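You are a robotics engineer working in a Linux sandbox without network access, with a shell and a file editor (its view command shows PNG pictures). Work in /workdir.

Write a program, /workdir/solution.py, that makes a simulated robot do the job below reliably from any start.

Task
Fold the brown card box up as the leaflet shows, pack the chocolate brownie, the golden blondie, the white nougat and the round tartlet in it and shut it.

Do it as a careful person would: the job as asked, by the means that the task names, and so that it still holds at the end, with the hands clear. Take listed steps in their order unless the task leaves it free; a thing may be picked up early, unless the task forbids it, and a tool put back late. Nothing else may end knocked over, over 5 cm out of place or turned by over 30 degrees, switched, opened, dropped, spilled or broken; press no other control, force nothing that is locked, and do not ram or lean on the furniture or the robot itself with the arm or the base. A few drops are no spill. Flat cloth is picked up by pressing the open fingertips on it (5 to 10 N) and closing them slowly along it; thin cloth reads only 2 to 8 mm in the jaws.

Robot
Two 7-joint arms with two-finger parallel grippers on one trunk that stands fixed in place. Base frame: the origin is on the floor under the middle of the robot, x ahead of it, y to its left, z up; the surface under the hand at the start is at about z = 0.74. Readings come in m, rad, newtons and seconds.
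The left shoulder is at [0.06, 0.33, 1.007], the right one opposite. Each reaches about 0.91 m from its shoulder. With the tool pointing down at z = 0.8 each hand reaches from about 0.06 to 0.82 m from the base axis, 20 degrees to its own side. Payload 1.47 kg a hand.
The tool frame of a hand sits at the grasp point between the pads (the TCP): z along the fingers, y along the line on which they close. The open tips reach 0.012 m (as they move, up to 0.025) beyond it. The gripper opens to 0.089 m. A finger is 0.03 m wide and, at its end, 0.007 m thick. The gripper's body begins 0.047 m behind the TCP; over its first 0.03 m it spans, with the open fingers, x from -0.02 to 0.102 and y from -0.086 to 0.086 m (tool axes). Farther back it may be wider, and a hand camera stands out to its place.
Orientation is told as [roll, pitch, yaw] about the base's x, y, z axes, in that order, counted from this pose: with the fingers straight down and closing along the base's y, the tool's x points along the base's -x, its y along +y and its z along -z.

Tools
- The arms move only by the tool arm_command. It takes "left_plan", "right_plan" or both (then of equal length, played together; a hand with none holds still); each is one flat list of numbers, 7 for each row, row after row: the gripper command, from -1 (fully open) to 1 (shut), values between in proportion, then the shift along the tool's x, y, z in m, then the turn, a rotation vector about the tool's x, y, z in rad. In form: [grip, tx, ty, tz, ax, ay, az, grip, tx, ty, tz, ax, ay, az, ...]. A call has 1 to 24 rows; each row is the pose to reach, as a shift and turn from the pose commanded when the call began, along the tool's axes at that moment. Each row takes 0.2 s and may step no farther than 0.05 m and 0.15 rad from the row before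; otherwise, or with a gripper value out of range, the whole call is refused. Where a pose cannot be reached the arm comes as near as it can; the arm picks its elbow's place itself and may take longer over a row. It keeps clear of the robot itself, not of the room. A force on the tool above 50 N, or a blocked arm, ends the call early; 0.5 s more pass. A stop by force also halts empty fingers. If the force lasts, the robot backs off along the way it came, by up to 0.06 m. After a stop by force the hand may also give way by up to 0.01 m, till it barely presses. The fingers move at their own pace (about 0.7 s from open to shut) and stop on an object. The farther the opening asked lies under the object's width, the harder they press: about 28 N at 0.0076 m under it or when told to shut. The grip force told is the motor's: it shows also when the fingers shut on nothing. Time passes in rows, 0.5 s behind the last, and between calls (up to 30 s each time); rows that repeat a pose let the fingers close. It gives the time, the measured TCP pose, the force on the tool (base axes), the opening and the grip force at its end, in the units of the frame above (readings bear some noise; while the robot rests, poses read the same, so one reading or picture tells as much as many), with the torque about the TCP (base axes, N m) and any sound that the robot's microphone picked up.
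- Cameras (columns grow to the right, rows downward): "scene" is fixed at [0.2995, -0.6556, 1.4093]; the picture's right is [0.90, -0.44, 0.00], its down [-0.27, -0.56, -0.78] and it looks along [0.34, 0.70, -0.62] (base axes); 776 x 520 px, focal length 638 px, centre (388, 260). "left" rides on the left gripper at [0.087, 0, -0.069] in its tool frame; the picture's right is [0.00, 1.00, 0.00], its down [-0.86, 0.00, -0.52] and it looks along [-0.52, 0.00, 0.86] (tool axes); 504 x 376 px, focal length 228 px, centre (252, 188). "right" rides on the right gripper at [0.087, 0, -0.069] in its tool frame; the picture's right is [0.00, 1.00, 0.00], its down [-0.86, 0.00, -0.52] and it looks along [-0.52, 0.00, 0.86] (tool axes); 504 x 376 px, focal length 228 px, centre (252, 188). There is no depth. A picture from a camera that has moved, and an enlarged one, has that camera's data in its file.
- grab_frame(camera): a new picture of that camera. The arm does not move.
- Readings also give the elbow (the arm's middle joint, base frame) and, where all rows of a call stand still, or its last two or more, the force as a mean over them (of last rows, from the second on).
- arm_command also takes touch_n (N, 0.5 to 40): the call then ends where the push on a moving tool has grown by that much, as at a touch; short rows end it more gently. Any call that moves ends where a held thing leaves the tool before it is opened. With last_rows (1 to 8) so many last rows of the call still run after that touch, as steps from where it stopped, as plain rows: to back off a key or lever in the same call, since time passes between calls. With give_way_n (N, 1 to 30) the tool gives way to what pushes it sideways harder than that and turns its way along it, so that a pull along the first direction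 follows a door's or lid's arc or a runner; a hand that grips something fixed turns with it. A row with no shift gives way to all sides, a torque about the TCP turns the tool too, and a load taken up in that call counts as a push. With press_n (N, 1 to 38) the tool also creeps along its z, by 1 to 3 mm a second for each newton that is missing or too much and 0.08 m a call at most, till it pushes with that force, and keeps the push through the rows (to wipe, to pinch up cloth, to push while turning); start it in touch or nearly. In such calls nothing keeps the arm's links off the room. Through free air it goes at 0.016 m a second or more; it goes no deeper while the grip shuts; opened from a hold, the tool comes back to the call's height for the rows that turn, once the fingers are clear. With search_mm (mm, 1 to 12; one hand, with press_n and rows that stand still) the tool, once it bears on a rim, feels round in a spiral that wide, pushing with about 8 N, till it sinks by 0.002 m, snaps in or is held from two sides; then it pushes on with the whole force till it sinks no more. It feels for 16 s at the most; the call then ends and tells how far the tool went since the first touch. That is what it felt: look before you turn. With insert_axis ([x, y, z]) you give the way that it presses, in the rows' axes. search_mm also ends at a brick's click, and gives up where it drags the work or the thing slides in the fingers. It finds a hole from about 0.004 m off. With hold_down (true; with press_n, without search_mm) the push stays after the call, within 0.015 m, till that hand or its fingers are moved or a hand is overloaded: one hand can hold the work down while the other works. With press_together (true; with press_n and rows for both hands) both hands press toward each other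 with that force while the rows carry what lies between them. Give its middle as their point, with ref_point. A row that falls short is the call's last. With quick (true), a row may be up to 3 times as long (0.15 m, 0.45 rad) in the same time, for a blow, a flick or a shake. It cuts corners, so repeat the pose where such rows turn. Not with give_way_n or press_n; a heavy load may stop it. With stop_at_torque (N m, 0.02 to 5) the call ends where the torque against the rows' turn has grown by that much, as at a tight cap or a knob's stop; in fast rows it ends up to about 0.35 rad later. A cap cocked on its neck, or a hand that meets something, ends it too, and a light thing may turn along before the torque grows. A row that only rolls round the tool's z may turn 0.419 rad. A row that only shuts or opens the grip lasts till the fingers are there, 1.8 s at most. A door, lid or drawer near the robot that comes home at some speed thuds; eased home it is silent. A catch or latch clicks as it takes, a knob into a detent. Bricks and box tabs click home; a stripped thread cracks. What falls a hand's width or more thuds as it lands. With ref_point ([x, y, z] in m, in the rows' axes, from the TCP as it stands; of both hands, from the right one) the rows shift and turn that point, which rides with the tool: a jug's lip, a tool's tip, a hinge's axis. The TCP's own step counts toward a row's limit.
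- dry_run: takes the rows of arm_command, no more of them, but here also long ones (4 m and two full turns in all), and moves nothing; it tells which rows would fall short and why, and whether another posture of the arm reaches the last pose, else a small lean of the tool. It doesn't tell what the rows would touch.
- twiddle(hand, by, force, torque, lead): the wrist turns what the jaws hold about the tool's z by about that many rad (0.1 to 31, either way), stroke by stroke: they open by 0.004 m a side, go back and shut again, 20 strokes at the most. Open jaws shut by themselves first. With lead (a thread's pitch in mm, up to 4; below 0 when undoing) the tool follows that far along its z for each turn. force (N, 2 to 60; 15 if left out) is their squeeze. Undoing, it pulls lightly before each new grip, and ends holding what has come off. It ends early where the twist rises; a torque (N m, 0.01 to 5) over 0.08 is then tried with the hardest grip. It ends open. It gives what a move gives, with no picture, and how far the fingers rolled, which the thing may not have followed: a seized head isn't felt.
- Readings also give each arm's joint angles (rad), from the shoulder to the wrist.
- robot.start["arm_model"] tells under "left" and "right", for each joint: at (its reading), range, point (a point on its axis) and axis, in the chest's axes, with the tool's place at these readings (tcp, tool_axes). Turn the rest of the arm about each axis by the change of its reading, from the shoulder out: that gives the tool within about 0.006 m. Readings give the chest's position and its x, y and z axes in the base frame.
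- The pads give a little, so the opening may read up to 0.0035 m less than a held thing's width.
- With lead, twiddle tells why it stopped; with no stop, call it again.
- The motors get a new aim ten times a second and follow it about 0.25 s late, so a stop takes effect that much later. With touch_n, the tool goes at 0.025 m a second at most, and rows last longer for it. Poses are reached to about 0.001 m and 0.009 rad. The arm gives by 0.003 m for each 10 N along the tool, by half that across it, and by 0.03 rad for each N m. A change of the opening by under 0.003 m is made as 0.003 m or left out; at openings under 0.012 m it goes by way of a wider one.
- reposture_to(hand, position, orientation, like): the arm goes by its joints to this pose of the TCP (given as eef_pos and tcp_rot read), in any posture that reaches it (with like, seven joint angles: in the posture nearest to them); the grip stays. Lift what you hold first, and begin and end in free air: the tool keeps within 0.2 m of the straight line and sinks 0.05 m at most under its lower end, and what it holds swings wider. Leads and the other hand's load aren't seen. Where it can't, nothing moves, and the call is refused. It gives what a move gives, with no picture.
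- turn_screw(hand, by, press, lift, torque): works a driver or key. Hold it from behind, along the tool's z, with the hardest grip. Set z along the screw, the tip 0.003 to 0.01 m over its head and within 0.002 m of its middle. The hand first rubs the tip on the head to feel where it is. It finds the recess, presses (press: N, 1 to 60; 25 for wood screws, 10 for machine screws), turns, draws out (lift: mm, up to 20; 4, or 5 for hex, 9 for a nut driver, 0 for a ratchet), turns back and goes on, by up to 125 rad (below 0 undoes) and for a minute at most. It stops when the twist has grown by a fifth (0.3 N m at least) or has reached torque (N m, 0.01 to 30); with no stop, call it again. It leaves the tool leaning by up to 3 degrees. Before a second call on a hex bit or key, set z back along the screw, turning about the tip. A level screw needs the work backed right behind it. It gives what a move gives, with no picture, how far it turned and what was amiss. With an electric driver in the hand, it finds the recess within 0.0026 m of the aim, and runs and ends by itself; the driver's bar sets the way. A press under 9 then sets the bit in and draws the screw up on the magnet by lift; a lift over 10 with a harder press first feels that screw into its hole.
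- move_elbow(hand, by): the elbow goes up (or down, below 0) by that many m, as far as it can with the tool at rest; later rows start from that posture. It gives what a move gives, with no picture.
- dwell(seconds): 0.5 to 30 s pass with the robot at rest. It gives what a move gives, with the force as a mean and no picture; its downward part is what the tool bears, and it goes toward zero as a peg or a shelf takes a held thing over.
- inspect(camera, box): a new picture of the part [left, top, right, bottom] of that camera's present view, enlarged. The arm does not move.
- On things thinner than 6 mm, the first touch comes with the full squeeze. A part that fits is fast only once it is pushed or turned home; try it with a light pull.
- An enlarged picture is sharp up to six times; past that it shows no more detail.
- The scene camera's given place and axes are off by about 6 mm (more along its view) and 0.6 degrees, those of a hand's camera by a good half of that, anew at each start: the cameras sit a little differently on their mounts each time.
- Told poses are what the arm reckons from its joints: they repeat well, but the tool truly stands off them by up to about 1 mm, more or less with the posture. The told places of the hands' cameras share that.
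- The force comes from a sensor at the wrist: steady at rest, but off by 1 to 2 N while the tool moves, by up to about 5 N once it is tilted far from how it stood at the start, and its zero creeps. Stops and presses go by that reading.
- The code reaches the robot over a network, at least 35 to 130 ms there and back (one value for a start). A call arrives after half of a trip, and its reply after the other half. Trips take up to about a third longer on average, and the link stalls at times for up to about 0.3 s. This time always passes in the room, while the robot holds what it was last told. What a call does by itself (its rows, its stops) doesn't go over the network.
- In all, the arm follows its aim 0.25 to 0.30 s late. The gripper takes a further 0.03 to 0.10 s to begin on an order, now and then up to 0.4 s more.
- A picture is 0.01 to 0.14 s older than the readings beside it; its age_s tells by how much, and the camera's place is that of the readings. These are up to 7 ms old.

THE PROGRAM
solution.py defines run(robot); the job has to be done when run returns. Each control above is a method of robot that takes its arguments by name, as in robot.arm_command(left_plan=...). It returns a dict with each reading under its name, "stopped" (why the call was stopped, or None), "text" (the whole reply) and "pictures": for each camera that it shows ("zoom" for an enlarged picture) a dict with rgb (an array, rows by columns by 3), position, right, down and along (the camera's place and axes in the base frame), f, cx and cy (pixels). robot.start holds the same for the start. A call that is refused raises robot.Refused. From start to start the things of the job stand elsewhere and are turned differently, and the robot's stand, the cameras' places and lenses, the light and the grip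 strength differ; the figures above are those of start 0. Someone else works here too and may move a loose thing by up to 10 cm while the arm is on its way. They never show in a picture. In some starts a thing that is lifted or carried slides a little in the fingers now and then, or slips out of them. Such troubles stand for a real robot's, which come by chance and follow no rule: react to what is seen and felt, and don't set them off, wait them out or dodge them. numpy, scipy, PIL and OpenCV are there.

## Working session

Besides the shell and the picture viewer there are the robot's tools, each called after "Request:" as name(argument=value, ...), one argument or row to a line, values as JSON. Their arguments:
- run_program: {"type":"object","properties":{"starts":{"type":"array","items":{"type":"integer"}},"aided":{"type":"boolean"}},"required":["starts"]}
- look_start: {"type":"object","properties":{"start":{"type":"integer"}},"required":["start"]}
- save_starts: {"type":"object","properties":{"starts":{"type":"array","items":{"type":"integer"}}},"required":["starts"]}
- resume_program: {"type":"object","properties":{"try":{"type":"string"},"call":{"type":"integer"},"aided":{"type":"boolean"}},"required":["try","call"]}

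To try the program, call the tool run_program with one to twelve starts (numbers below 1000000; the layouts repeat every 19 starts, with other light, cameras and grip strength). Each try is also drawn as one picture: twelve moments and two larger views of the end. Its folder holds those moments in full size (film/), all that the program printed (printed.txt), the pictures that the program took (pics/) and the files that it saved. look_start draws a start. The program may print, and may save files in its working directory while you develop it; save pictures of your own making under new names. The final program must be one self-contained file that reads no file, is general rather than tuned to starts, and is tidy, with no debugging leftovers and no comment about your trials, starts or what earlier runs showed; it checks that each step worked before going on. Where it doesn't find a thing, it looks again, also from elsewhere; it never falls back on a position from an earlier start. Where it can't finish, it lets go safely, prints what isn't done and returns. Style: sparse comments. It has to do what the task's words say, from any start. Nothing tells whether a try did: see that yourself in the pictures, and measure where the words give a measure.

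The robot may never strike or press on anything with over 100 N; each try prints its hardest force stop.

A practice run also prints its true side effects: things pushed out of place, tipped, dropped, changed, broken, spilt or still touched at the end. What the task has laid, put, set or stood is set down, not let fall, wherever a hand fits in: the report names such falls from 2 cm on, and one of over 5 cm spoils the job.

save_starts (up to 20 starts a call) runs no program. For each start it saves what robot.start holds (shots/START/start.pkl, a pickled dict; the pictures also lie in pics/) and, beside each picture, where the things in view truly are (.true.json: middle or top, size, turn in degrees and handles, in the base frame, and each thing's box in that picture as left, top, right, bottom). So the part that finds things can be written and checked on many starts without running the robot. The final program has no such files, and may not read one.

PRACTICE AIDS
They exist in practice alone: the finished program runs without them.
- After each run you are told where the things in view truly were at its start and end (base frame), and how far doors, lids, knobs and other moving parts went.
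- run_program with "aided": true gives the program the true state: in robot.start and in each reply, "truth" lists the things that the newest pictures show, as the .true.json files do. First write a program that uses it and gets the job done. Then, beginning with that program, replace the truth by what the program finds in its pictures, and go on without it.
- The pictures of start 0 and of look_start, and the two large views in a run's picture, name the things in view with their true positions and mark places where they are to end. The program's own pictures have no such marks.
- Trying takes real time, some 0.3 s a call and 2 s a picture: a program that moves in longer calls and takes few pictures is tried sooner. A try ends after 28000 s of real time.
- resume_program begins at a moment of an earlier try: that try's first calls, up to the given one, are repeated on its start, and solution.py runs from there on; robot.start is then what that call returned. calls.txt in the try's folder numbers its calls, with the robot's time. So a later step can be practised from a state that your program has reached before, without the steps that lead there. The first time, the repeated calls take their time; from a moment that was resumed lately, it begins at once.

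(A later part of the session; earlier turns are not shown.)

```bash
cd /workdir; ls dev; wc -l dev/a?.py; cat dev/b.sh; cat dev/a0.py
```

```text
a0.py
a1.py
a2.py
a3.py
a4.py
a5.py
a6.py
a7.py
b.sh
core.py
d0.py
data.py
dbg.py
fake.py
last.sh
mk.sh
mont.py
mounts.pkl
old
ortho.py
p.sh
poses.json
s0.py
s1.py
s2.py
s3.py
s4.py
s5.py
show.py
t1.py
t2.py
t3.py
top.py
v1.py
  234 dev/a0.py
   48 dev/a1.py
  131 dev/a2.py
   47 dev/a3.py
  173 dev/a4.py
  173 dev/a5.py
  256 dev/a6.py
   50 dev/a7.py
 1112 total
#!/bin/bash
# b.sh [LAST] [run_dir step]  -> debug build; with run_dir+step prints the call to resume from
cd /workdir; cat dev/a[0-7].py dev/dbg.py > solution.py; echo "LAST = ${1:-99}" >> solution.py
if [ -n "$2" ]; then l=$(grep "^STATE {\"i\": $3," runs/$2/trace.txt | cut -c7-); echo "RESUME = [json.loads(r'''$l''')]" >> solution.py; echo "$l" | cut -c1-50; fi
python3 -m py_compile solution.py
"""Fold the card box from its flat blank, pack the four bakes in it and shut it."""
import math
import re

import cv2
import numpy as np
from scipy.optimize import least_squares
from scipy.spatial.transform import Rotation as Rot

X, Y, Z = np.eye(3)
TABLE = 0.74
DOWN = np.diag([-1.0, 1.0, -1.0])
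OPEN = 0.0888
HALF_FINGER = 0.015
CAMERA = np.array([0.087, 0, -0.069])
HANDS = ('left', 'right')
SHOULDER = {'left': (0.06, 0.33), 'right': (0.06, -0.33)}
STAY = (None, None, None)


class Failed(Exception):
    pass


# Geometry; all angles are in degrees.

def vec(*a):
    return np.array(a, float)


def norm(a):
    return float(np.linalg.norm(a))


def sin(deg):
    return math.sin(math.radians(deg))


def cos(deg):
    return math.cos(math.radians(deg))


def rot(axis, deg):
    return Rot.from_rotvec(axis / norm(axis) * math.radians(deg)).as_matrix()


def wrap(deg, about=0.0, period=360):
    return (deg - about + period / 2) % period - period / 2 + about


def heading(v):
    return math.degrees(math.atan2(v[1], v[0]))


def toward(deg):
    return vec(cos(deg), sin(deg), 0)


def shares(n):
    return np.arange(1, n + 1) / n


def tip_reach(w):
    """How far the fingertips stand beyond the grasp point at an opening."""
    return float(np.interp(w, [0, 0.02, 0.04, 0.05, 0.06, 0.075, OPEN],
                           [0.0245, 0.0252, 0.0245, 0.0232, 0.0215, 0.0178, 0.0130]))


def upright(camera):
    """Tool axes with the fingers down and the camera toward a heading."""
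    return rot(Z, camera + 180) @ DOWN


def lean_to(direction, deg):
    """The turn that tips the hand's back from the vertical toward a level direction."""
    return rot(np.cross(Z, direction), deg)


def split(R):
    """Tool axes as a lean (rotation vector) and the heading of the camera."""
    axis = np.cross(Z, -R[:, 2])
    lean = axis / max(norm(axis), 1e-9) * math.atan2(norm(axis), -R[2, 2])
    return lean, heading(Rot.from_rotvec(-lean).apply(R[:, 0]))


class Frame:
    def __init__(self, origin, yaw):
        self.put(origin, yaw)

    def put(self, origin, yaw):
        self.o, self.yaw, self.R = np.array(origin, float), yaw, rot(Z, yaw)

    def at(self, p):
        return self.o + np.asarray(p) @ self.R.T

    def local(self, p):
        return (p - self.o) @ self.R

    def pose(self, tip, R, w, pad=None):
        """The hand pose that puts the middle of the tips, or the pad edge of the finger toward `pad`, at `tip`."""
        p = np.asarray(tip, float) - R[:, 2] * tip_reach(w)
        if pad is not None:
            p = p - R[:, 1] * math.copysign(w / 2, R[:, 1] @ pad)
        return self.at(p), self.R @ R, w


def pinned(point, place, yaw, tip=0.0):
    """The frame that has its own `point` at `place`, tipped about its x axis."""
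    F = Frame(place, yaw)
    F.R = F.R @ rot(X, tip)
    F.o = F.at(-point)
    return F


# The arms

class Rig:
    """Both arms, driven by ways: lists of (position, axes, opening) in the base frame, None for no change."""

    def __init__(self, robot):
        self.robot, self.last, self.clicks = robot, robot.start, 0
        self.cmd = {h: [*self.pose(h), self.width(h)] for h in HANDS}
        self.mount = {h: np.zeros(6) for h in HANDS}

    def pose(self, h):
        return np.array(self.last[h + '_eef_pos']), Rot.from_euler('xyz', self.last[h + '_tcp_rot']).as_matrix() @ DOWN

    def force(self, h):
        return np.array(self.last[h + '_ft_force'])

    def width(self, h):
        return self.last[h + '_grip_width']

    def squeeze(self, h):
        return self.last[h + '_grip_force']

    def sync(self, h):
        self.cmd[h][:2] = self.pose(h)

    def rows(self, h, way, step):
        p, R, w = self.cmd[h]
        out = []
        for q, S, v in way:
            q, S, v = p if q is None else q, R if S is None else S, w if v is None else v
            turn = Rot.from_matrix(R.T @ S).as_rotvec()
            for t in shares(max(1, math.ceil(max(norm(q - p) / step, norm(turn) / 0.14) - 1e-6))):
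                out.append((p + (q - p) * t, R @ Rot.from_rotvec(turn * t).as_matrix(), w + (v - w) * t))
            p, R, w = q, S, v
        return out

    def plan(self, h, rows):
        p, R, _ = self.cmd[h]
        return [float(x) for q, S, w in rows
                for x in (np.clip(1 - 2 * w / OPEN, -1, 1), *(R.T @ (q - p)), *Rot.from_matrix(R.T @ S).as_rotvec())]

    def go(self, ways, step=0.04, **options):
        """Play the ways of one or both hands; gives the reason of an early stop, or None."""
        for _ in range(60):
            plans = {h: self.rows(h, way, step) for h, way in ways.items()}
            wide = any(np.trace(self.cmd[h][1].T @ row[1]) < -0.7 for h in plans for row in plans[h][:24])
            n = min(max(map(len, plans.values())), 18 if wide else 24)
            part = {h: (rows + rows[-1:] * n)[:n] for h, rows in plans.items()}
            self.last = self.robot.arm_command(**{h + '_plan': self.plan(h, rows) for h, rows in part.items()}, **options)
            text, why = self.last['text'], self.last['stopped']
            self.clicks += sum(line.count('click') for line in text.splitlines() if line.startswith('heard'))
            for h, rows in part.items():
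                was, self.cmd[h] = self.cmd[h], list(rows[-1])
                if why or 'press_n' in options or h + ' hand out of reach' in text:
                    self.sync(h)
            if why:
                row = re.search(r'row (\d+)', why)
                n = min(n, int(row.group(1))) if row else n
                for h, rows in part.items():
                    self.cmd[h][2] = rows[n - 1][2]
                if 'left the tool' not in why:
                    return why
            elif all(len(rows) <= n for rows in plans.values()):
                return None
            ways = {h: rows[n:] or rows[-1:] for h, rows in plans.items()}
        return 'the way does not end'

    def move(self, h, *way, **options):
        return self.go({h: way}, **options)

    def shift(self, h, d, **options):
        return self.move(h, (self.cmd[h][0] + d, None, None), **options)

    def swing(self, h, goal):
        """A straight way to a pose, rolling the way round that the wrist has room for."""
        (p, R, w), (q, S, v) = self.cmd[h], goal
        (lean0, turn0), (lean1, turn1) = split(R), split(S)
        roll = math.degrees(self.last[h + '_joint angles'][6]) * (1 if h == 'left' else -1)
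        turn0 = wrap(turn0, heading(p[:2] - SHOULDER[h]) + roll)
        turn1 = wrap(turn1, heading(q[:2] - SHOULDER[h]))
        return [(p + (q - p) * t, Rot.from_rotvec(lean0 + (lean1 - lean0) * t).as_matrix() @ upright(turn0 + (turn1 - turn0) * t),
                 w + (v - w) * t) for t in shares(max(1, math.ceil(abs(turn1 - turn0) / 40)))]

    def travel(self, **goals):
        why = self.go({h: self.swing(h, goal) + [STAY] for h, goal in goals.items()})
        for h in goals:
            self.sync(h)
        return why

    def give(self, h, force):
        """How far the command has to lead the hand for it to push with `force`."""
        r = self.cmd[h][0] - (*SHOULDER[h], 1.007)
        along = r * (r @ force) / (r @ r)
        return 0.00035 * along + 0.0021 * (r @ r) * (force - along)

    def bear(self, h, force, zero, within=2.0):
        """With the hand in touch, bring its push to `force`; gives the push reached."""
        for _ in range(6):
            missing = force - (zero - self.force(h))
            if norm(missing) < within:
                break
            self.shift(h, 0.9 * self.give(h, missing), step=0.006)
        return zero - self.force(h)

    def wait(self, seconds):
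        self.last = self.robot.dwell(seconds=seconds)

    def reposture(self, h, p, R):
        self.last = self.robot.reposture_to(hand=h, position=list(map(float, p)), like=[-0.5, 0.5, 0.8, 1.6, -0.4, 1.3, 0.0],
                                            orientation=Rot.from_matrix(R @ DOWN).as_euler('xyz').tolist())
        self.sync(h)

    def look(self, h):
        return View(self.robot.grab_frame(camera=h)['pictures'][h], self.mount[h], self.width(h))


def looking(target, camera, height, lean=0.0, w=OPEN):
    """A hand pose whose camera stands `height` over `target` and shows it clear of the fingers."""
    R = lean_to(-toward(camera), lean) @ upright(camera)
    return target + height * (Z + toward(camera) * sin(16 - lean)) - R @ CAMERA, R, w
```

```bash
cd /workdir; cat dev/a1.py dev/a2.py
```

```text
# The blank, in the frame of its base: x to the right, y toward the lid.

HALF_X, HALF_Y, EAR_Y, WALL, RIM, CARD = 0.0865, 0.0765, 0.0732, 0.045, 0.0068, 0.003
INNER, LID, LID_X, FLAP = 0.0455, 0.1433, 0.0822, 0.037
MIDDLE = vec(0, 0.06, 0)
TOE = vec(0, -HALF_Y - CARD / 2, 0)
OUTLINE = np.array([(s * x, y, 0) for s in (-1, 1)
                    for x, y in ((0.08, -0.176), (0.132, -0.131), (0.132, 0.126), (0.12, 0.24), (0.065, 0.302))])

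# name: parent, middle of the crease, way out from it, length, half width
PANELS = {'front': (None, (0, -HALF_Y), -Y, WALL, 0.083),
          'rim': ('front', (0, -HALF_Y - WALL), -Y, RIM, 0.083),
          'inner': ('rim', (0, -HALF_Y - WALL - RIM), -Y, INNER, 0.08),
          'back': (None, (0, HALF_Y), Y, WALL, 0.083),
          'lid': ('back', (0, HALF_Y + WALL), Y, LID, LID_X),
          'tuck': ('lid', (0, HALF_Y + WALL + LID), Y, FLAP, 0.076),
          **{('side', s): (None, (s * HALF_X, 0), s * X, WALL, 0.074) for s in (-1, 1)},
          **{('wing', s): ('lid', (s * LID_X, 0.2), s * X, FLAP, 0.055) for s in (-1, 1)},
          **{('ear', s, e): (('side', s), (s * (HALF_X + WALL / 2), e * EAR_Y), e * Y, 0.055, 0.02)
             for s in (-1, 1) for e in (-1, 1)}}


def unfold(folds):
    """Each panel's crease middle, way out, way along the crease and inward normal."""
    moved, out = {None: (np.eye(3), np.zeros(3))}, {}
    for name, (parent, middle, way, _, _) in PANELS.items():
        (R, t), hinge, axis = moved[parent], vec(*middle, CARD / 2), np.cross(way, Z)
        S = R @ rot(axis, folds.get(name, 0))
        moved[name] = S, R @ hinge + t - S @ hinge
        out[name] = R @ hinge + t, S @ way, S @ axis, S @ Z
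    return out


def strokes(middle, along, half):
    n = max(1, round(half / 0.009))
    return [np.r_[middle + along * half * u, along] for u in (2 * np.arange(n) + 1) / n - 1]


def dark_lines(folds):
    """Short strokes (place, direction) along the creases that still lie flat."""
    out = []
    for name, (hinge, way, along, normal) in unfold(folds).items():
        if not folds.get(name) and normal[2] > 0.99 and name not in ('rim', 'inner'):
            line = strokes(hinge + normal * CARD / 2, along, PANELS[name][4] - 0.003)
            out += [s for s in line if name != 'front' or not 0.022 < abs(s[0]) < 0.068]
    return np.array(out)


# Seeing

class View:
    def __init__(self, picture, mount=np.zeros(6), opening=None):
        self.f, self.middle = picture['f'], vec(picture['cx'], picture['cy']) - 0.5
        self.told = np.array(picture['position']), np.column_stack([picture[k] for k in ('right', 'down', 'along')])
        self.remount(mount)
        self.colour = np.log(np.asarray(picture['rgb'], 'f4') + 10)
        if opening is not None:
            self.colour[self.fingers(opening)] = np.nan
        self.grey = self.colour.mean(2)

    def remount(self, mount):
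        p, R = self.told
        self.p, self.R = p + R @ mount[:3], R @ Rot.from_rotvec(mount[3:]).as_matrix()

    def fingers(self, w):
        mask, axes = np.zeros(self.colour.shape[:2], 'u1'), np.array([(0, 1, 0), (-0.857, 0, -0.515), (-0.515, 0, 0.857)])
        for s in (-1, 1):
            corners = [(x, s * (w / 2 + y), tip_reach(w) + z) for x in (-0.02, 0.02)
                       for y, z in ((-0.004, 0.003), (0.011, 0.003), (0.026, -0.046), (-0.004, -0.075), (0.06, -0.075))]
            q = (corners - CAMERA) @ axes.T
            cv2.fillConvexPoly(mask, cv2.convexHull((q[:, :2] / q[:, 2:] * self.f + self.middle).astype('i4')), 1)
        mask[-25:] = 1
        return mask > 0

    def pixel(self, P):
        q = (P - self.p) @ self.R
        return q[..., :2] / np.maximum(q[..., 2:], 1e-3) * self.f + self.middle

    def ray(self, uv):
        return np.concatenate([(uv - self.middle) / self.f, np.ones_like(uv[..., :1])], -1) @ self.R.T

    def sample(self, image, P):
        """The image's values at points of the room; NaN where it does not show them."""
        uv = np.clip(self.pixel(P), -9, 9999).astype('f4')
        values = cv2.remap(image, uv.reshape(len(uv), -1, 2), None, cv2.INTER_LINEAR, borderValue=(np.nan,) * 3)
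        return values.reshape(uv.shape[:-1] + image.shape[2:])


def grid(middle, half, step, z):
    x, y = (middle[i] + step * np.arange(-round(half / step), round(half / step) + 1) for i in (0, 1))
    return np.stack(np.meshgrid(x, y, [z], indexing='ij'), -1)[:, :, 0]


def blur(image, sigma):
    return cv2.GaussianBlur(image, (2 * math.ceil(2 * sigma) + 1,) * 2, sigma)


def search(view, lines, middle, half, yaws, step=0.003):
    """The place and turn, within `half` of `middle`, at which the most lines fall on dark ridges."""
    n, pad = 2 * round(half / step) + 1, round(0.29 / step)
    layers = {}
    for z in np.unique(lines[:, 2].round(3)):
        flat = blur(view.sample(blur(view.grey, 0.7), grid(middle, (n // 2 + pad) * step, step, TABLE + z)), 0.8)
        layers[z] = [np.nan_to_num(cv2.Sobel(flat, -1, i, j)) for i, j in ((0, 2), (1, 1), (2, 0))]
    best = -np.inf, None
    for yaw in yaws:
        total, ridges, R = np.zeros((n, n), 'f4'), {}, rot(Z, yaw)
        for line in lines:
            z, (a, b, _) = line[2].round(3), R @ line[3:]
            key = z, round(abs(line[3]), 1)
            if key not in ridges:
                xx, xy, yy = layers[z]
                ridges[key] = np.clip((b * b - a * a) * (xx - yy) - 4 * a * b * xy, -0.06, 0.06).astype('f4')
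            i, j = np.round((R @ line[:3])[:2] / step).astype(int) + pad
            total += ridges[key][i:i + n, j:j + n]
        i, j = np.unravel_index(total.argmax(), total.shape)
        if total[i, j] > best[0]:
            best = total[i, j], Frame((middle[0] + (i - n // 2) * step, middle[1] + (j - n // 2) * step, TABLE), yaw)
    return best[1]


def matches(view, B, lines, gate):
    """The lines that have a dark ridge within `gate`, its pixels, and how many lines are in view."""
    P, T = B.at(lines[:, :3]), lines[:, 3:] @ B.R.T
    N = np.cross(T, P - view.p)
    N /= np.linalg.norm(N, axis=1)[:, None]
    step, flank = 0.0004, 11
    k = round(gate / step)
    u, v = step * np.arange(-k - flank - 4, k + flank + 5), np.linspace(-0.008, 0.008, 17)
    profile = view.sample(view.grey, P[:, None, None] + u[:, None, None] * N[:, None, None] + v[:, None] * T[:, None, None]).mean(2)
    smooth = np.lib.stride_tricks.sliding_window_view(profile, 9, 1) @ np.hanning(11)[1:-1] / 5
    before, at, after = smooth[:, :-2 * flank], smooth[:, flank:-flank], smooth[:, 2 * flank:]
    dark = np.nan_to_num((before + after) / 2 - at)
    i, rows = dark.argmax(1), np.arange(len(lines))
    ok = (i > 0) & (i < 2 * k) & ((np.minimum(before, after) - at)[rows, i] > 0.01)
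    return lines[ok], view.pixel(P + N * ((i - k) * step)[:, None])[ok], np.isfinite(at[:, k]).sum()


def misses(view, B, lines, uv):
    N = np.cross(lines[:, 3:] @ B.R.T, view.ray(uv))
    return np.sum((B.at(lines[:, :3]) - view.p) * N, 1) / np.linalg.norm(N, axis=1)


def nudged(B, x):
    return Frame(B.o + (x[0], x[1], 0), B.yaw + 300 * x[2])


def refine(views, B, lines):
    """The frame that lays the lines on their ridges, and the share of those in view that it lays there."""
    for gate in (0.006, 0.004, 0.003):
        found = [(view, *matches(view, B, lines, gate)) for view in views]
        off = lambda x: np.concatenate([misses(view, nudged(B, x), L, uv) for view, L, uv, _ in found] + [0.2 * x])
        fit = least_squares(off, np.zeros(3), loss='cauchy', f_scale=gate / 4)
        B = nudged(B, fit.x)
    return B, np.sum(np.abs(fit.fun[:-3]) < 0.0013) / max(20, sum(n for *_, n in found))


def fit_mounts(views, B):
    """The blank's frame and how the cameras really sit, from (hand, view) pairs of the flat blank."""
    lines, found = dark_lines({}), []
    for h, view in views:
        C, _ = refine([view], search(view, lines, B.o, 0.021, B.yaw + np.arange(-4, 5)), lines)
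        found.append((h, view, *matches(view, C, lines, 0.004)[:2]))

    def mounts(x):
        return dict(zip(HANDS, x[3:].reshape(2, 6)))

    def off(x):
        for h, view, _, _ in found:
            view.remount(mounts(x)[h])
        return np.concatenate([misses(view, nudged(B, x), L, uv) for _, view, L, uv in found]
                              + [x[3:] * np.tile(np.repeat((0.15, 0.1), 3), 2)])

    x = least_squares(off, np.zeros(15)).x
    x = least_squares(off, x, loss='cauchy', f_scale=0.001).x
    off(x)
    return nudged(B, x), mounts(x), min(np.mean(np.abs(misses(view, nudged(B, x), L, uv)) < 0.0013) for _, view, L, uv in found)
```

```bash
cd /workdir; cat dev/a3.py dev/a4.py
```

```text
BOARD, BAKE_TOP = TABLE + 0.01, 0.015
# name: width, round or not, the mix of log colours that is about 1 higher on its top than around it
BAKES = {'chocolate brownie': (0.048, False, (-0.8, -0.8, 0)),
         'golden blondie': (0.048, False, (1.5, 1.5, -3)),
         'white nougat': (0.048, False, (-1.3, 0, 2.1)),
         'round tartlet': (0.052, True, (0, -0.6, -0.6))}


def outline(is_round):
    """Points and outward normals on a square bake's edge, or on that of the tartlet's filling."""
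    if is_round:
        N = np.array([toward(a) for a in range(0, 360, 18)])
        return 0.022 * N, N
    N = np.repeat([X, Y, -X, -Y], 5, 0)
    return 0.0237 * N + np.cross(Z, N) * np.tile(np.linspace(-0.018, 0.018, 5), 4)[:, None], N


def spot_bake(view, name, middle, half, foot=BOARD):
    """Where within `half` of `middle` a bake's outline fits best, and how well (1 at most)."""
    _, is_round, mix = BAKES[name]
    tone, (edge, normals), yaw = view.colour @ np.array(mix, 'f4'), outline(is_round), 0
    pixel = norm(view.p - (*middle[:2], foot)) / view.f
    for half, step, turn in ((half, 0.004, 15), (0.004, 0.001, 3), (0.001, 0.00033, 1)):
        places, gap, fits = grid(middle, half, step, foot).reshape(-1, 1, 3), max(0.75 * step, 1.2 * pixel, 0.001), []
        soft = blur(tone, max(0.5, 0.5 * gap / pixel))
        for a in [0] if is_round else yaw + turn * np.arange(-3, 4):
            P, N = places + edge @ rot(Z, a).T, normals @ rot(Z, a).T
            P[..., 2] += BAKE_TOP * (is_round | (np.sum(N * (view.p - P), -1) < 0))
            score = np.tanh(2 * np.nan_to_num(view.sample(soft, P - N * gap) - view.sample(soft, P + N * gap))).mean(1)
            fits.append((score.max(), a, places[score.argmax(), 0]))
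        score, yaw, middle = max(fits, key=lambda fit: fit[0])
    return Frame(middle, yaw), score


def free_depth(views):
    """The x of the table's near edge and of the leaflet's foot, where the wood's warm colour ends."""
    G = grid((0.55, -0.1), 0.42, 0.004, TABLE)
    a, b = (view.sample(blur(view.colour[..., 0] - view.colour[..., 2], 1), G) for view in views)
    warm = np.where(np.isnan(a), b, a)
    rows = np.array([np.median(row[np.isfinite(row)]) if np.isfinite(row).any() else np.nan for row in warm])
    i = np.nanargmax((rows[4:] - rows[:-4])[:100]) + 2
    edge = G[i, 0, 0]
    pale = (warm < np.nanmedian(rows[i + 3:i + 60]) - 0.17) & (G[..., 1] < 0.02) & (G[..., 0] > edge + 0.45)
    far = G[pale.sum(1) > 8, 0, 0]
    return edge, far.min() if len(far) else 1.0


# Finding things

class Box(Frame):
    """The base of the box, its folds so far, and the free room on the table around it."""

    def __init__(self):
        super().__init__((0.55, -0.15, TABLE), 0)
        self.folds, self.edge, self.far, self.side = {}, None, None, None


def overview(g, **places):
    R = lean_to(-X, 30) @ upright(0)
    g.travel(**{h: (vec(*p, 1.1), R, OPEN) for h, p in places.items()})
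    return [g.look(h) for h in places]


def find_box(g, B):
    lines = dark_lines(B.folds)
    for place in ((0.44, -0.2), (0.36, -0.3), (0.5, -0.1), (0.36, -0.1)):
        view, = overview(g, right=place)
        F, fit = refine([view], search(view, lines, (place[0] + 0.09, place[1] + 0.04), 0.3, np.arange(-280, 80, 2)), lines)
        if fit > 0.4:
            return B.put(F.o, F.yaw)
    raise Failed('the box is not to be seen')


def locate(g, B, hands=HANDS):
    """Look at the box from where the hands are; gives how far off it was, or None if it is not there."""
    F, fit = refine([g.look(h) for h in hands], B, dark_lines(B.folds))
    if fit < 0.5:
        return None
    off = norm(F.o - B.o) + 0.002 * abs(F.yaw - B.yaw)
    B.put(F.o, F.yaw)
    return off


def approach(g, B, poses):
    """Take the hands to their poses over the box, and after it if it has been moved."""
    for _ in range(4):
        g.travel(**poses())
        off = locate(g, B)
        if off is None:
            rise(g)
            overview(g, left=(0.44, 0.2))
            find_box(g, B)
        elif off < 0.006:
            return
    raise Failed('the box cannot be made out from near by')


def rise(g, height=0.2):
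    g.go({h: [(vec(*g.pose(h)[0][:2], max(g.pose(h)[0][2], TABLE + height)), None, None)] for h in HANDS}, step=0.025)


def survey(g, B):
    for h, y in zip(HANDS, (0.25, -0.3)):
        g.reposture(h, (0.45, y, 1.0), upright(0))
    views = overview(g, left=(0.44, 0.2), right=(0.44, -0.2))
    B.edge, B.far = free_depth(views)
    B.side = min(find_bake(g, name, views[0]).o[1] for name in BAKES) - 0.08
    find_box(g, B)


def find_bake(g, name, view=None):
    for place in ((0.44, 0.2), (0.36, 0.3), (0.5, 0.1), (0.4, 0.0)):
        view = view or overview(g, left=place)[0]
        F, fit = spot_bake(view, name, (0.55, place[1]), 0.3)
        if fit > 0.58:
            return F
        view = None
    raise Failed(f'the {name} is not to be seen')


def calibrate(g, B):
    for _ in range(3):
        views = []
        for camera, height in ((0, 0.3), (-60, 0.22), (55, 0.24)):
            g.travel(**{h: looking(B.at((0, 0.02, 0)) + (0, s * 0.12, 0), camera, height, 10) for h, s in zip(HANDS, (1, -1))})
            views += [(h, g.look(h)) for h in HANDS]
        F, mounts, fit = fit_mounts(views, B)
        if fit > 0.6:
            g.mount = mounts
            return B.put(F.o, F.yaw)
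        overview(g, left=(0.44, 0.2))
        find_box(g, B)
    raise Failed('the views of the blank do not agree')


# Sliding the blank to where both hands can work on it

def work_place(B):
    """Lid away from the robot and clear of the board, with the far ear in the left arm's reach."""
    x, y = max(B.edge + 0.2, min(0.52, B.far - 0.32)), min(-0.13, B.side - 0.18)
    reach = math.sqrt(0.755 ** 2 - (y - 0.26) ** 2) - 0.08
    return Frame((min(x, max(reach, B.edge + 0.11)), y, TABLE), float(np.interp(x, (0.43, 0.52, 0.64), (-112, -100, -95))))


def way_to(B, goal, share):
    """Frames along a share of the way, shifted off the board and the leaflet."""
    out = [Frame(B.o, B.yaw)]
    for t in np.linspace(0, share, 7):
        F = pinned(MIDDLE, B.at(MIDDLE) * (1 - t) + goal.at(MIDDLE) * t, B.yaw + (goal.yaw - B.yaw) * t)
        over = F.at(OUTLINE).max(0) - (max(B.far, goal.o[0] + 0.32) - 0.01, B.side - 0.01, np.inf)
        out.append(Frame(F.o - np.maximum(over, 0), F.yaw))
    return out


def pick_spots(B, frames):
    """Two small flat panels, far apart, that stay on the table and in reach."""
    spots = [hinge + way * PANELS[name][3] / 2 for name, (hinge, way, _, normal) in unfold(B.folds).items()
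             if (name in ('inner', 'tuck') or name[0] in ('ear', 'wing')) and normal[2] > 0.99]
    best = -np.inf, None
    for a in spots:
        for b in spots:
            P, Q = (np.array([F.at(s)[:2] for F in frames]) for s in (a, b))
            far = np.array([np.linalg.norm(p - SHOULDER[h], axis=1) for h, p in zip(HANDS, (P, Q))])
            apart, beside = norm(a - b), (P - Q)[:, 1].min()
            if apart > 0.19 and beside > 0.05 and 0.3 < far.min() and far.max() < 0.8 and min(P[:, 0].min(), Q[:, 0].min()) > B.edge + 0.025:
                best = max(best, (min(apart, 0.3) + min(beside, 0.2) - 2 * max(0, far.max() - 0.68), (a, b)), key=lambda c: c[0])
    return best[1]


def fingertip(h, p):
    """The pose that sets the edge of the shut fingers on p."""
    away = vec(*(p[:2] - SHOULDER[h]), 0)
    R = lean_to(-away, np.interp(norm(away), (0.6, 0.8), (10, 27))) @ upright(heading(away))
    return p + R[:, 0] * HALF_FINGER - R[:, 2] * tip_reach(0), R, 0


def drag(g, B, goal):
    for share in (1, 0.75, 0.55, 0.4, 0.25, 0.12):
        frames = way_to(B, goal, share)
        spots = pick_spots(B, frames)
        if spots:
            break
    else:
        raise Failed('the blank is out of reach')
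    at = lambda F, z: {h: fingertip(h, F.at(s) + Z * z) for h, s in zip(HANDS, spots)}
    g.travel(**at(B, 0.1))
    g.go({h: [pose] for h, pose in at(B, 0.012).items()}, step=0.025)
    zero = {h: g.force(h) for h in HANDS}
    g.go({h: [pose] for h, pose in at(B, 0.001).items()}, step=0.004)
    lead = {}
    for h, pose in at(B, 0).items():
        g.bear(h, -8 * Z, zero[h])
        lead[h] = g.cmd[h][0] - pose[0]
    for F, G in zip(frames, frames[1:]):
        start, end = at(F, 0), at(G, 0)
        n = math.ceil(max(norm(end[h][0] - start[h][0]) for h in HANDS) / 0.012)
        if n:
            ways = {}
            for h in HANDS:
                (p, _, _), (q, R, _) = start[h], end[h]
                lead[h] += g.give(h, Z * (g.force(h) - zero[h] - 8 * Z)) * 0.7
                pull = g.give(h, 3 * (q - p) / max(norm(q - p), 0.01))
                turn = Rot.from_matrix(R @ g.cmd[h][1].T).as_rotvec()
                ways[h] = [(p + (q - p) * t + lead[h] + pull, Rot.from_rotvec(turn * t).as_matrix() @ g.cmd[h][1], 0) for t in shares(n)]
            if g.go(ways):
                break
    g.go({h: [(g.pose(h)[0] + Z * z, None, None) for z in (0.004, 0.1)] for h in HANDS})


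def bring(g, B):
    goal = work_place(B)
    for _ in range(8):
        if abs(goal.yaw - B.yaw) < 5 and (np.abs(goal.o - B.o) < (0.011, 0.025, 1)).all():
            return
        drag(g, B, goal)
        g.travel(left=(vec(0.44, 0.2, 1.0), upright(0), OPEN))
        find_box(g, B)
    raise Failed('the blank does not slide to its place')
```

```bash
cd /workdir; cat dev/a5.py
```

```text
# Side walls and ears

HAND_OF = {-1: 'left', 1: 'right'}


def hold(g, B, h, spot, R, force):
    g.move(h, B.pose((*spot, 0.010), R, 0), step=0.025)
    zero = g.force(h)
    g.move(h, B.pose((*spot, 0.002), R, 0), step=0.004)
    g.bear(h, B.R @ force, zero)


def let_go(g, h, height=0.1):
    p = g.pose(h)[0]
    g.move(h, (p + Z * 0.002, None, None), (vec(p[0], p[1], TABLE + height), None, None), step=0.015)


def crease_in(g):
    """Card keeps more of a fold that is held for a while."""
    g.wait(6)


def holding(side):
    return (-side * 0.035, 0.0), lean_to(-side * X, 20) @ upright(90 + 90 * side)


class Crease:
    """A crease on the table and the hand that works on the panel beyond it."""

    def __init__(self, g, B, h, point, out, length, camera):
        self.g, self.B, self.h, self.point, self.out, self.length, self.camera = g, B, h, point, out, length, camera

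    def pad(self, u, z, tilt, w=0.04):
        return self.B.pose(self.point + self.out * u + Z * z, lean_to(self.out, tilt) @ upright(self.camera), w, self.out)

    def face(self, a, r, tilt):
        return self.pad(r * cos(a) + CARD / 2 * sin(a), r * sin(a) + CARD / 2 * (1 - cos(a)), tilt)

    def ready(self, z):
        return self.pad(self.length + 0.008, z, 5, 0.07)

    def lift(self, top, push=18, spring=4.4):
        """Press a pad against the flat panel's edge and carry the edge up by friction."""
        g, h, L, out = self.g, self.h, self.length, self.B.R @ self.out
        for _ in range(3):
            g.move(h, self.ready(0.007), step=0.025)
            zero = g.force(h)
            g.move(h, self.ready(-0.001), step=0.004)
            g.bear(h, -3 * Z, zero, 1.5)
            g.shift(h, -0.012 * out, step=0.004)
            first = -push * out - 3 * Z
            g.bear(h, first, zero, 1.5)
            (p, R, w), way = g.cmd[h], []
            for a in (0.5, 1, 2, *range(4, top + 1, 3)):
                force = -push * (cos(a) * out + sin(a) * Z) + spring * min(1, a / 12) * (cos(a) * Z - sin(a) * out)
                way.append((p + L * ((cos(a) - 1) * out + sin(a) * Z) + g.give(h, force - first), R, w))
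            g.move(h, *way, step=0.02)
            carried = norm(g.force(h) - zero) > 6
            g.move(h, self.ready(L * sin(top)), step=0.01)
            if carried:
                return
            locate(g, self.B)
        raise Failed('the edge of a wall slips off the finger')


def raise_side(g, B, side):
    h, other, (spot, R) = HAND_OF[side], HAND_OF[-side], holding(side)
    c = Crease(g, B, h, vec(side * HALF_X, 0, 0), side * X, WALL, 90)
    approach(g, B, lambda: {other: B.pose((*spot, 0.09), R, 0), h: c.ready(0.08)})
    hold(g, B, other, spot, R, (side * 6, 0, -32))
    locate(g, B)
    c.lift(44)
    g.move(h, c.pad(WALL + 0.012, 0.005, 25))
    zero = g.force(h)
    g.move(h, c.pad(0.03, 0.010, 25), c.face(60, 0.028, 25), step=0.006)
    g.move(h, *[c.face(a, 0.03, 20) for a in np.linspace(70, 152, 8)], step=0.008)
    crease_in(g)
    felt = norm(g.force(h) - zero) > 3
    g.move(h, *[c.face(a, 0.03, 20) for a in (110, 90, 70, 50)], c.pad(0.035, 0.075, 20, 0.05))
    let_go(g, other)
    B.folds['side', side] = 82
    return felt


def fold_ear(g, B, side, end):
    """Push the ear in with the back of a finger, then wipe it round onto its wall."""
    h, tight, clear = HAND_OF[side], 0.03 if end < 0 else 0.019, 0.068 if end < 0 else 0.058
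    up, inward = vec(side * cos(85), 0, sin(85)), vec(-side * sin(85), 0, cos(85))
    R = lean_to(-Y, 10 if end > 0 else 0) @ upright(90)
    hinge = vec(side * HALF_X, end * (EAR_Y + 0.002), CARD / 2)

    def outer(n, t, z=0.009):
        return B.pose(hinge + (-side * n, end * t, z), lean_to(side * X, 10) @ R, 0.04, side * X)

    def inner(n, t, w, height=0.026):
        return B.pose(hinge + end * t * Y + up * height + inward * n, lean_to(side * X, 5) @ R, w, inward)

    g.move(h, outer(-0.022, 0.042, 0.085), outer(-0.022, 0.042), step=0.02)
    g.move(h, outer(0.015, 0.038), outer(0.036, 0.021), STAY, STAY, step=0.008)
    g.move(h, outer(0.015, clear, 0.015), inner(0.022, clear, 0.05), step=0.015)
    g.move(h, inner(0.026, 0.005, 0.05), inner(0.026, -0.032, 0.04), inner(tight - CARD / 2, -0.032, tight), STAY, step=0.008)
    crease_in(g)
    g.move(h, inner(0.03, -0.03, 0.032), inner(0.03, 0.02, 0.032), inner(0.022, 0.04, 0.04), inner(0.015, 0.04, 0.04, 0.085), step=0.012)
    B.folds['ear', side, end] = 88 if end < 0 else 95


def fold_ears(g, B, side):
    h, other, (spot, R) = HAND_OF[side], HAND_OF[-side], holding(side)
    approach(g, B, lambda: {other: B.pose((*spot, 0.09), R, 0), h: B.pose((side * 0.1, 0, 0.1), upright(90), 0.06)})
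    hold(g, B, other, spot, R, (0, 0, -15))
    for end in (-1, 1):
        fold_ear(g, B, side, end)
        locate(g, B)
    let_go(g, other)
    B.folds['side', side] = 76
    return True


# The front wall, rolled over the ears until its tabs click into the slots

def raise_front(g, B):
    h, spot, R = 'left', (0.005, 0.045), lean_to(X + Y / 2, 22) @ upright(0)
    edge = Crease(g, B, h, vec(0, -HALF_Y - 0.048, 0), -Y, 0.0485, 180)
    g.travel(left=edge.ready(0.1))
    for _ in range(3):
        approach(g, B, lambda: dict(left=edge.ready(0.1), right=B.pose((*spot, 0.09), R, 0)))
        overhang = B.edge + 0.2 - B.o[0]
        if overhang < 0.012:
            break
        hold(g, B, 'right', spot, R, (0, 0, -8))
        g.shift('right', X * overhang + g.give('right', 3 * X), step=0.012)
        let_go(g, 'right')
        B.put(B.o + X * overhang, B.yaw)
    hold(g, B, 'right', spot, R, (0, -6, -32))
    locate(g, B)
    edge.lift(55)
    c = Crease(g, B, h, vec(-0.035, -HALF_Y, 0), -Y, 0.0965, 180)
    g.move(h, c.pad(0.11, 0.005, 25))
    zero = g.force(h)
    g.move(h, c.pad(0.080, 0.009, 25), step=0.006)
    g.move(h, *[c.pad(0.076 * cos(a), 0.076 * sin(a), 25, 0.03) for a in range(15, 105, 8)], step=0.012)
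    g.move(h, *[c.pad(-0.003 + 0.034 * cos(a), 0.053 + 0.034 * sin(a), 25, 0.025) for a in (135, 150, 165, 180)], step=0.006)
    return norm(g.force(h) - zero) > 2.5


def roll_front(g, B):
    h, clicks = 'left', g.clicks

    def finger(y, z, tilt, w):
        return B.pose((-0.035, y - HALF_Y, z), lean_to(-Y, tilt) @ lean_to(-X, 8) @ upright(180), w, Y)

    g.move(h, finger(0.040, 0.056, 15, 0.003), STAY, STAY, finger(0.039, 0.055, -3, 0.003))
    g.move(h, *[finger(0.038, 0.054, -6, w) for w in np.linspace(0.01, 0.066, 8)], STAY)
    g.move(h, finger(0.038, 0.052, 25, 0.066), finger(0.037, 0.050, 30, 0.044), step=0.003)
    let_go(g, 'right')
    for y, z in ((0.036, 0.042), (0.034, 0.035), (0.030, 0.028), (0.023, 0.022), (0.014, 0.018), (0.007, 0.014), (0, 0.01)):
        across = vec(y + 0.002, max(0, z - 0.026))
        g.move(h, finger(y, z, heading(across), norm(across)), STAY, step=0.006)
    on_rim = lambda z: B.pose((0.045, 0.004 - HALF_Y, z), lean_to(X, 15) @ upright(0), 0)
    g.travel(right=on_rim(0.09))
    g.move('right', on_rim(0.056))
    zero = g.force('right')
    for _ in range(12):
        if g.clicks >= clicks + 2 or norm(g.force('right') - zero) > 42:
            break
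        g.shift('right', g.give('right', -4 * Z) * (1, 1, 0) - 0.003 * Z, step=0.002)
    let_go(g, 'right', 0.12)
    g.move(h, (None, None, 0.035), STAY, STAY)
    g.shift(h, Z * 0.1)
    B.folds.update({'front': 90, 'rim': 77, 'inner': 103, ('side', -1): 89, ('side', 1): 89})
    return g.clicks >= clicks + 2
```

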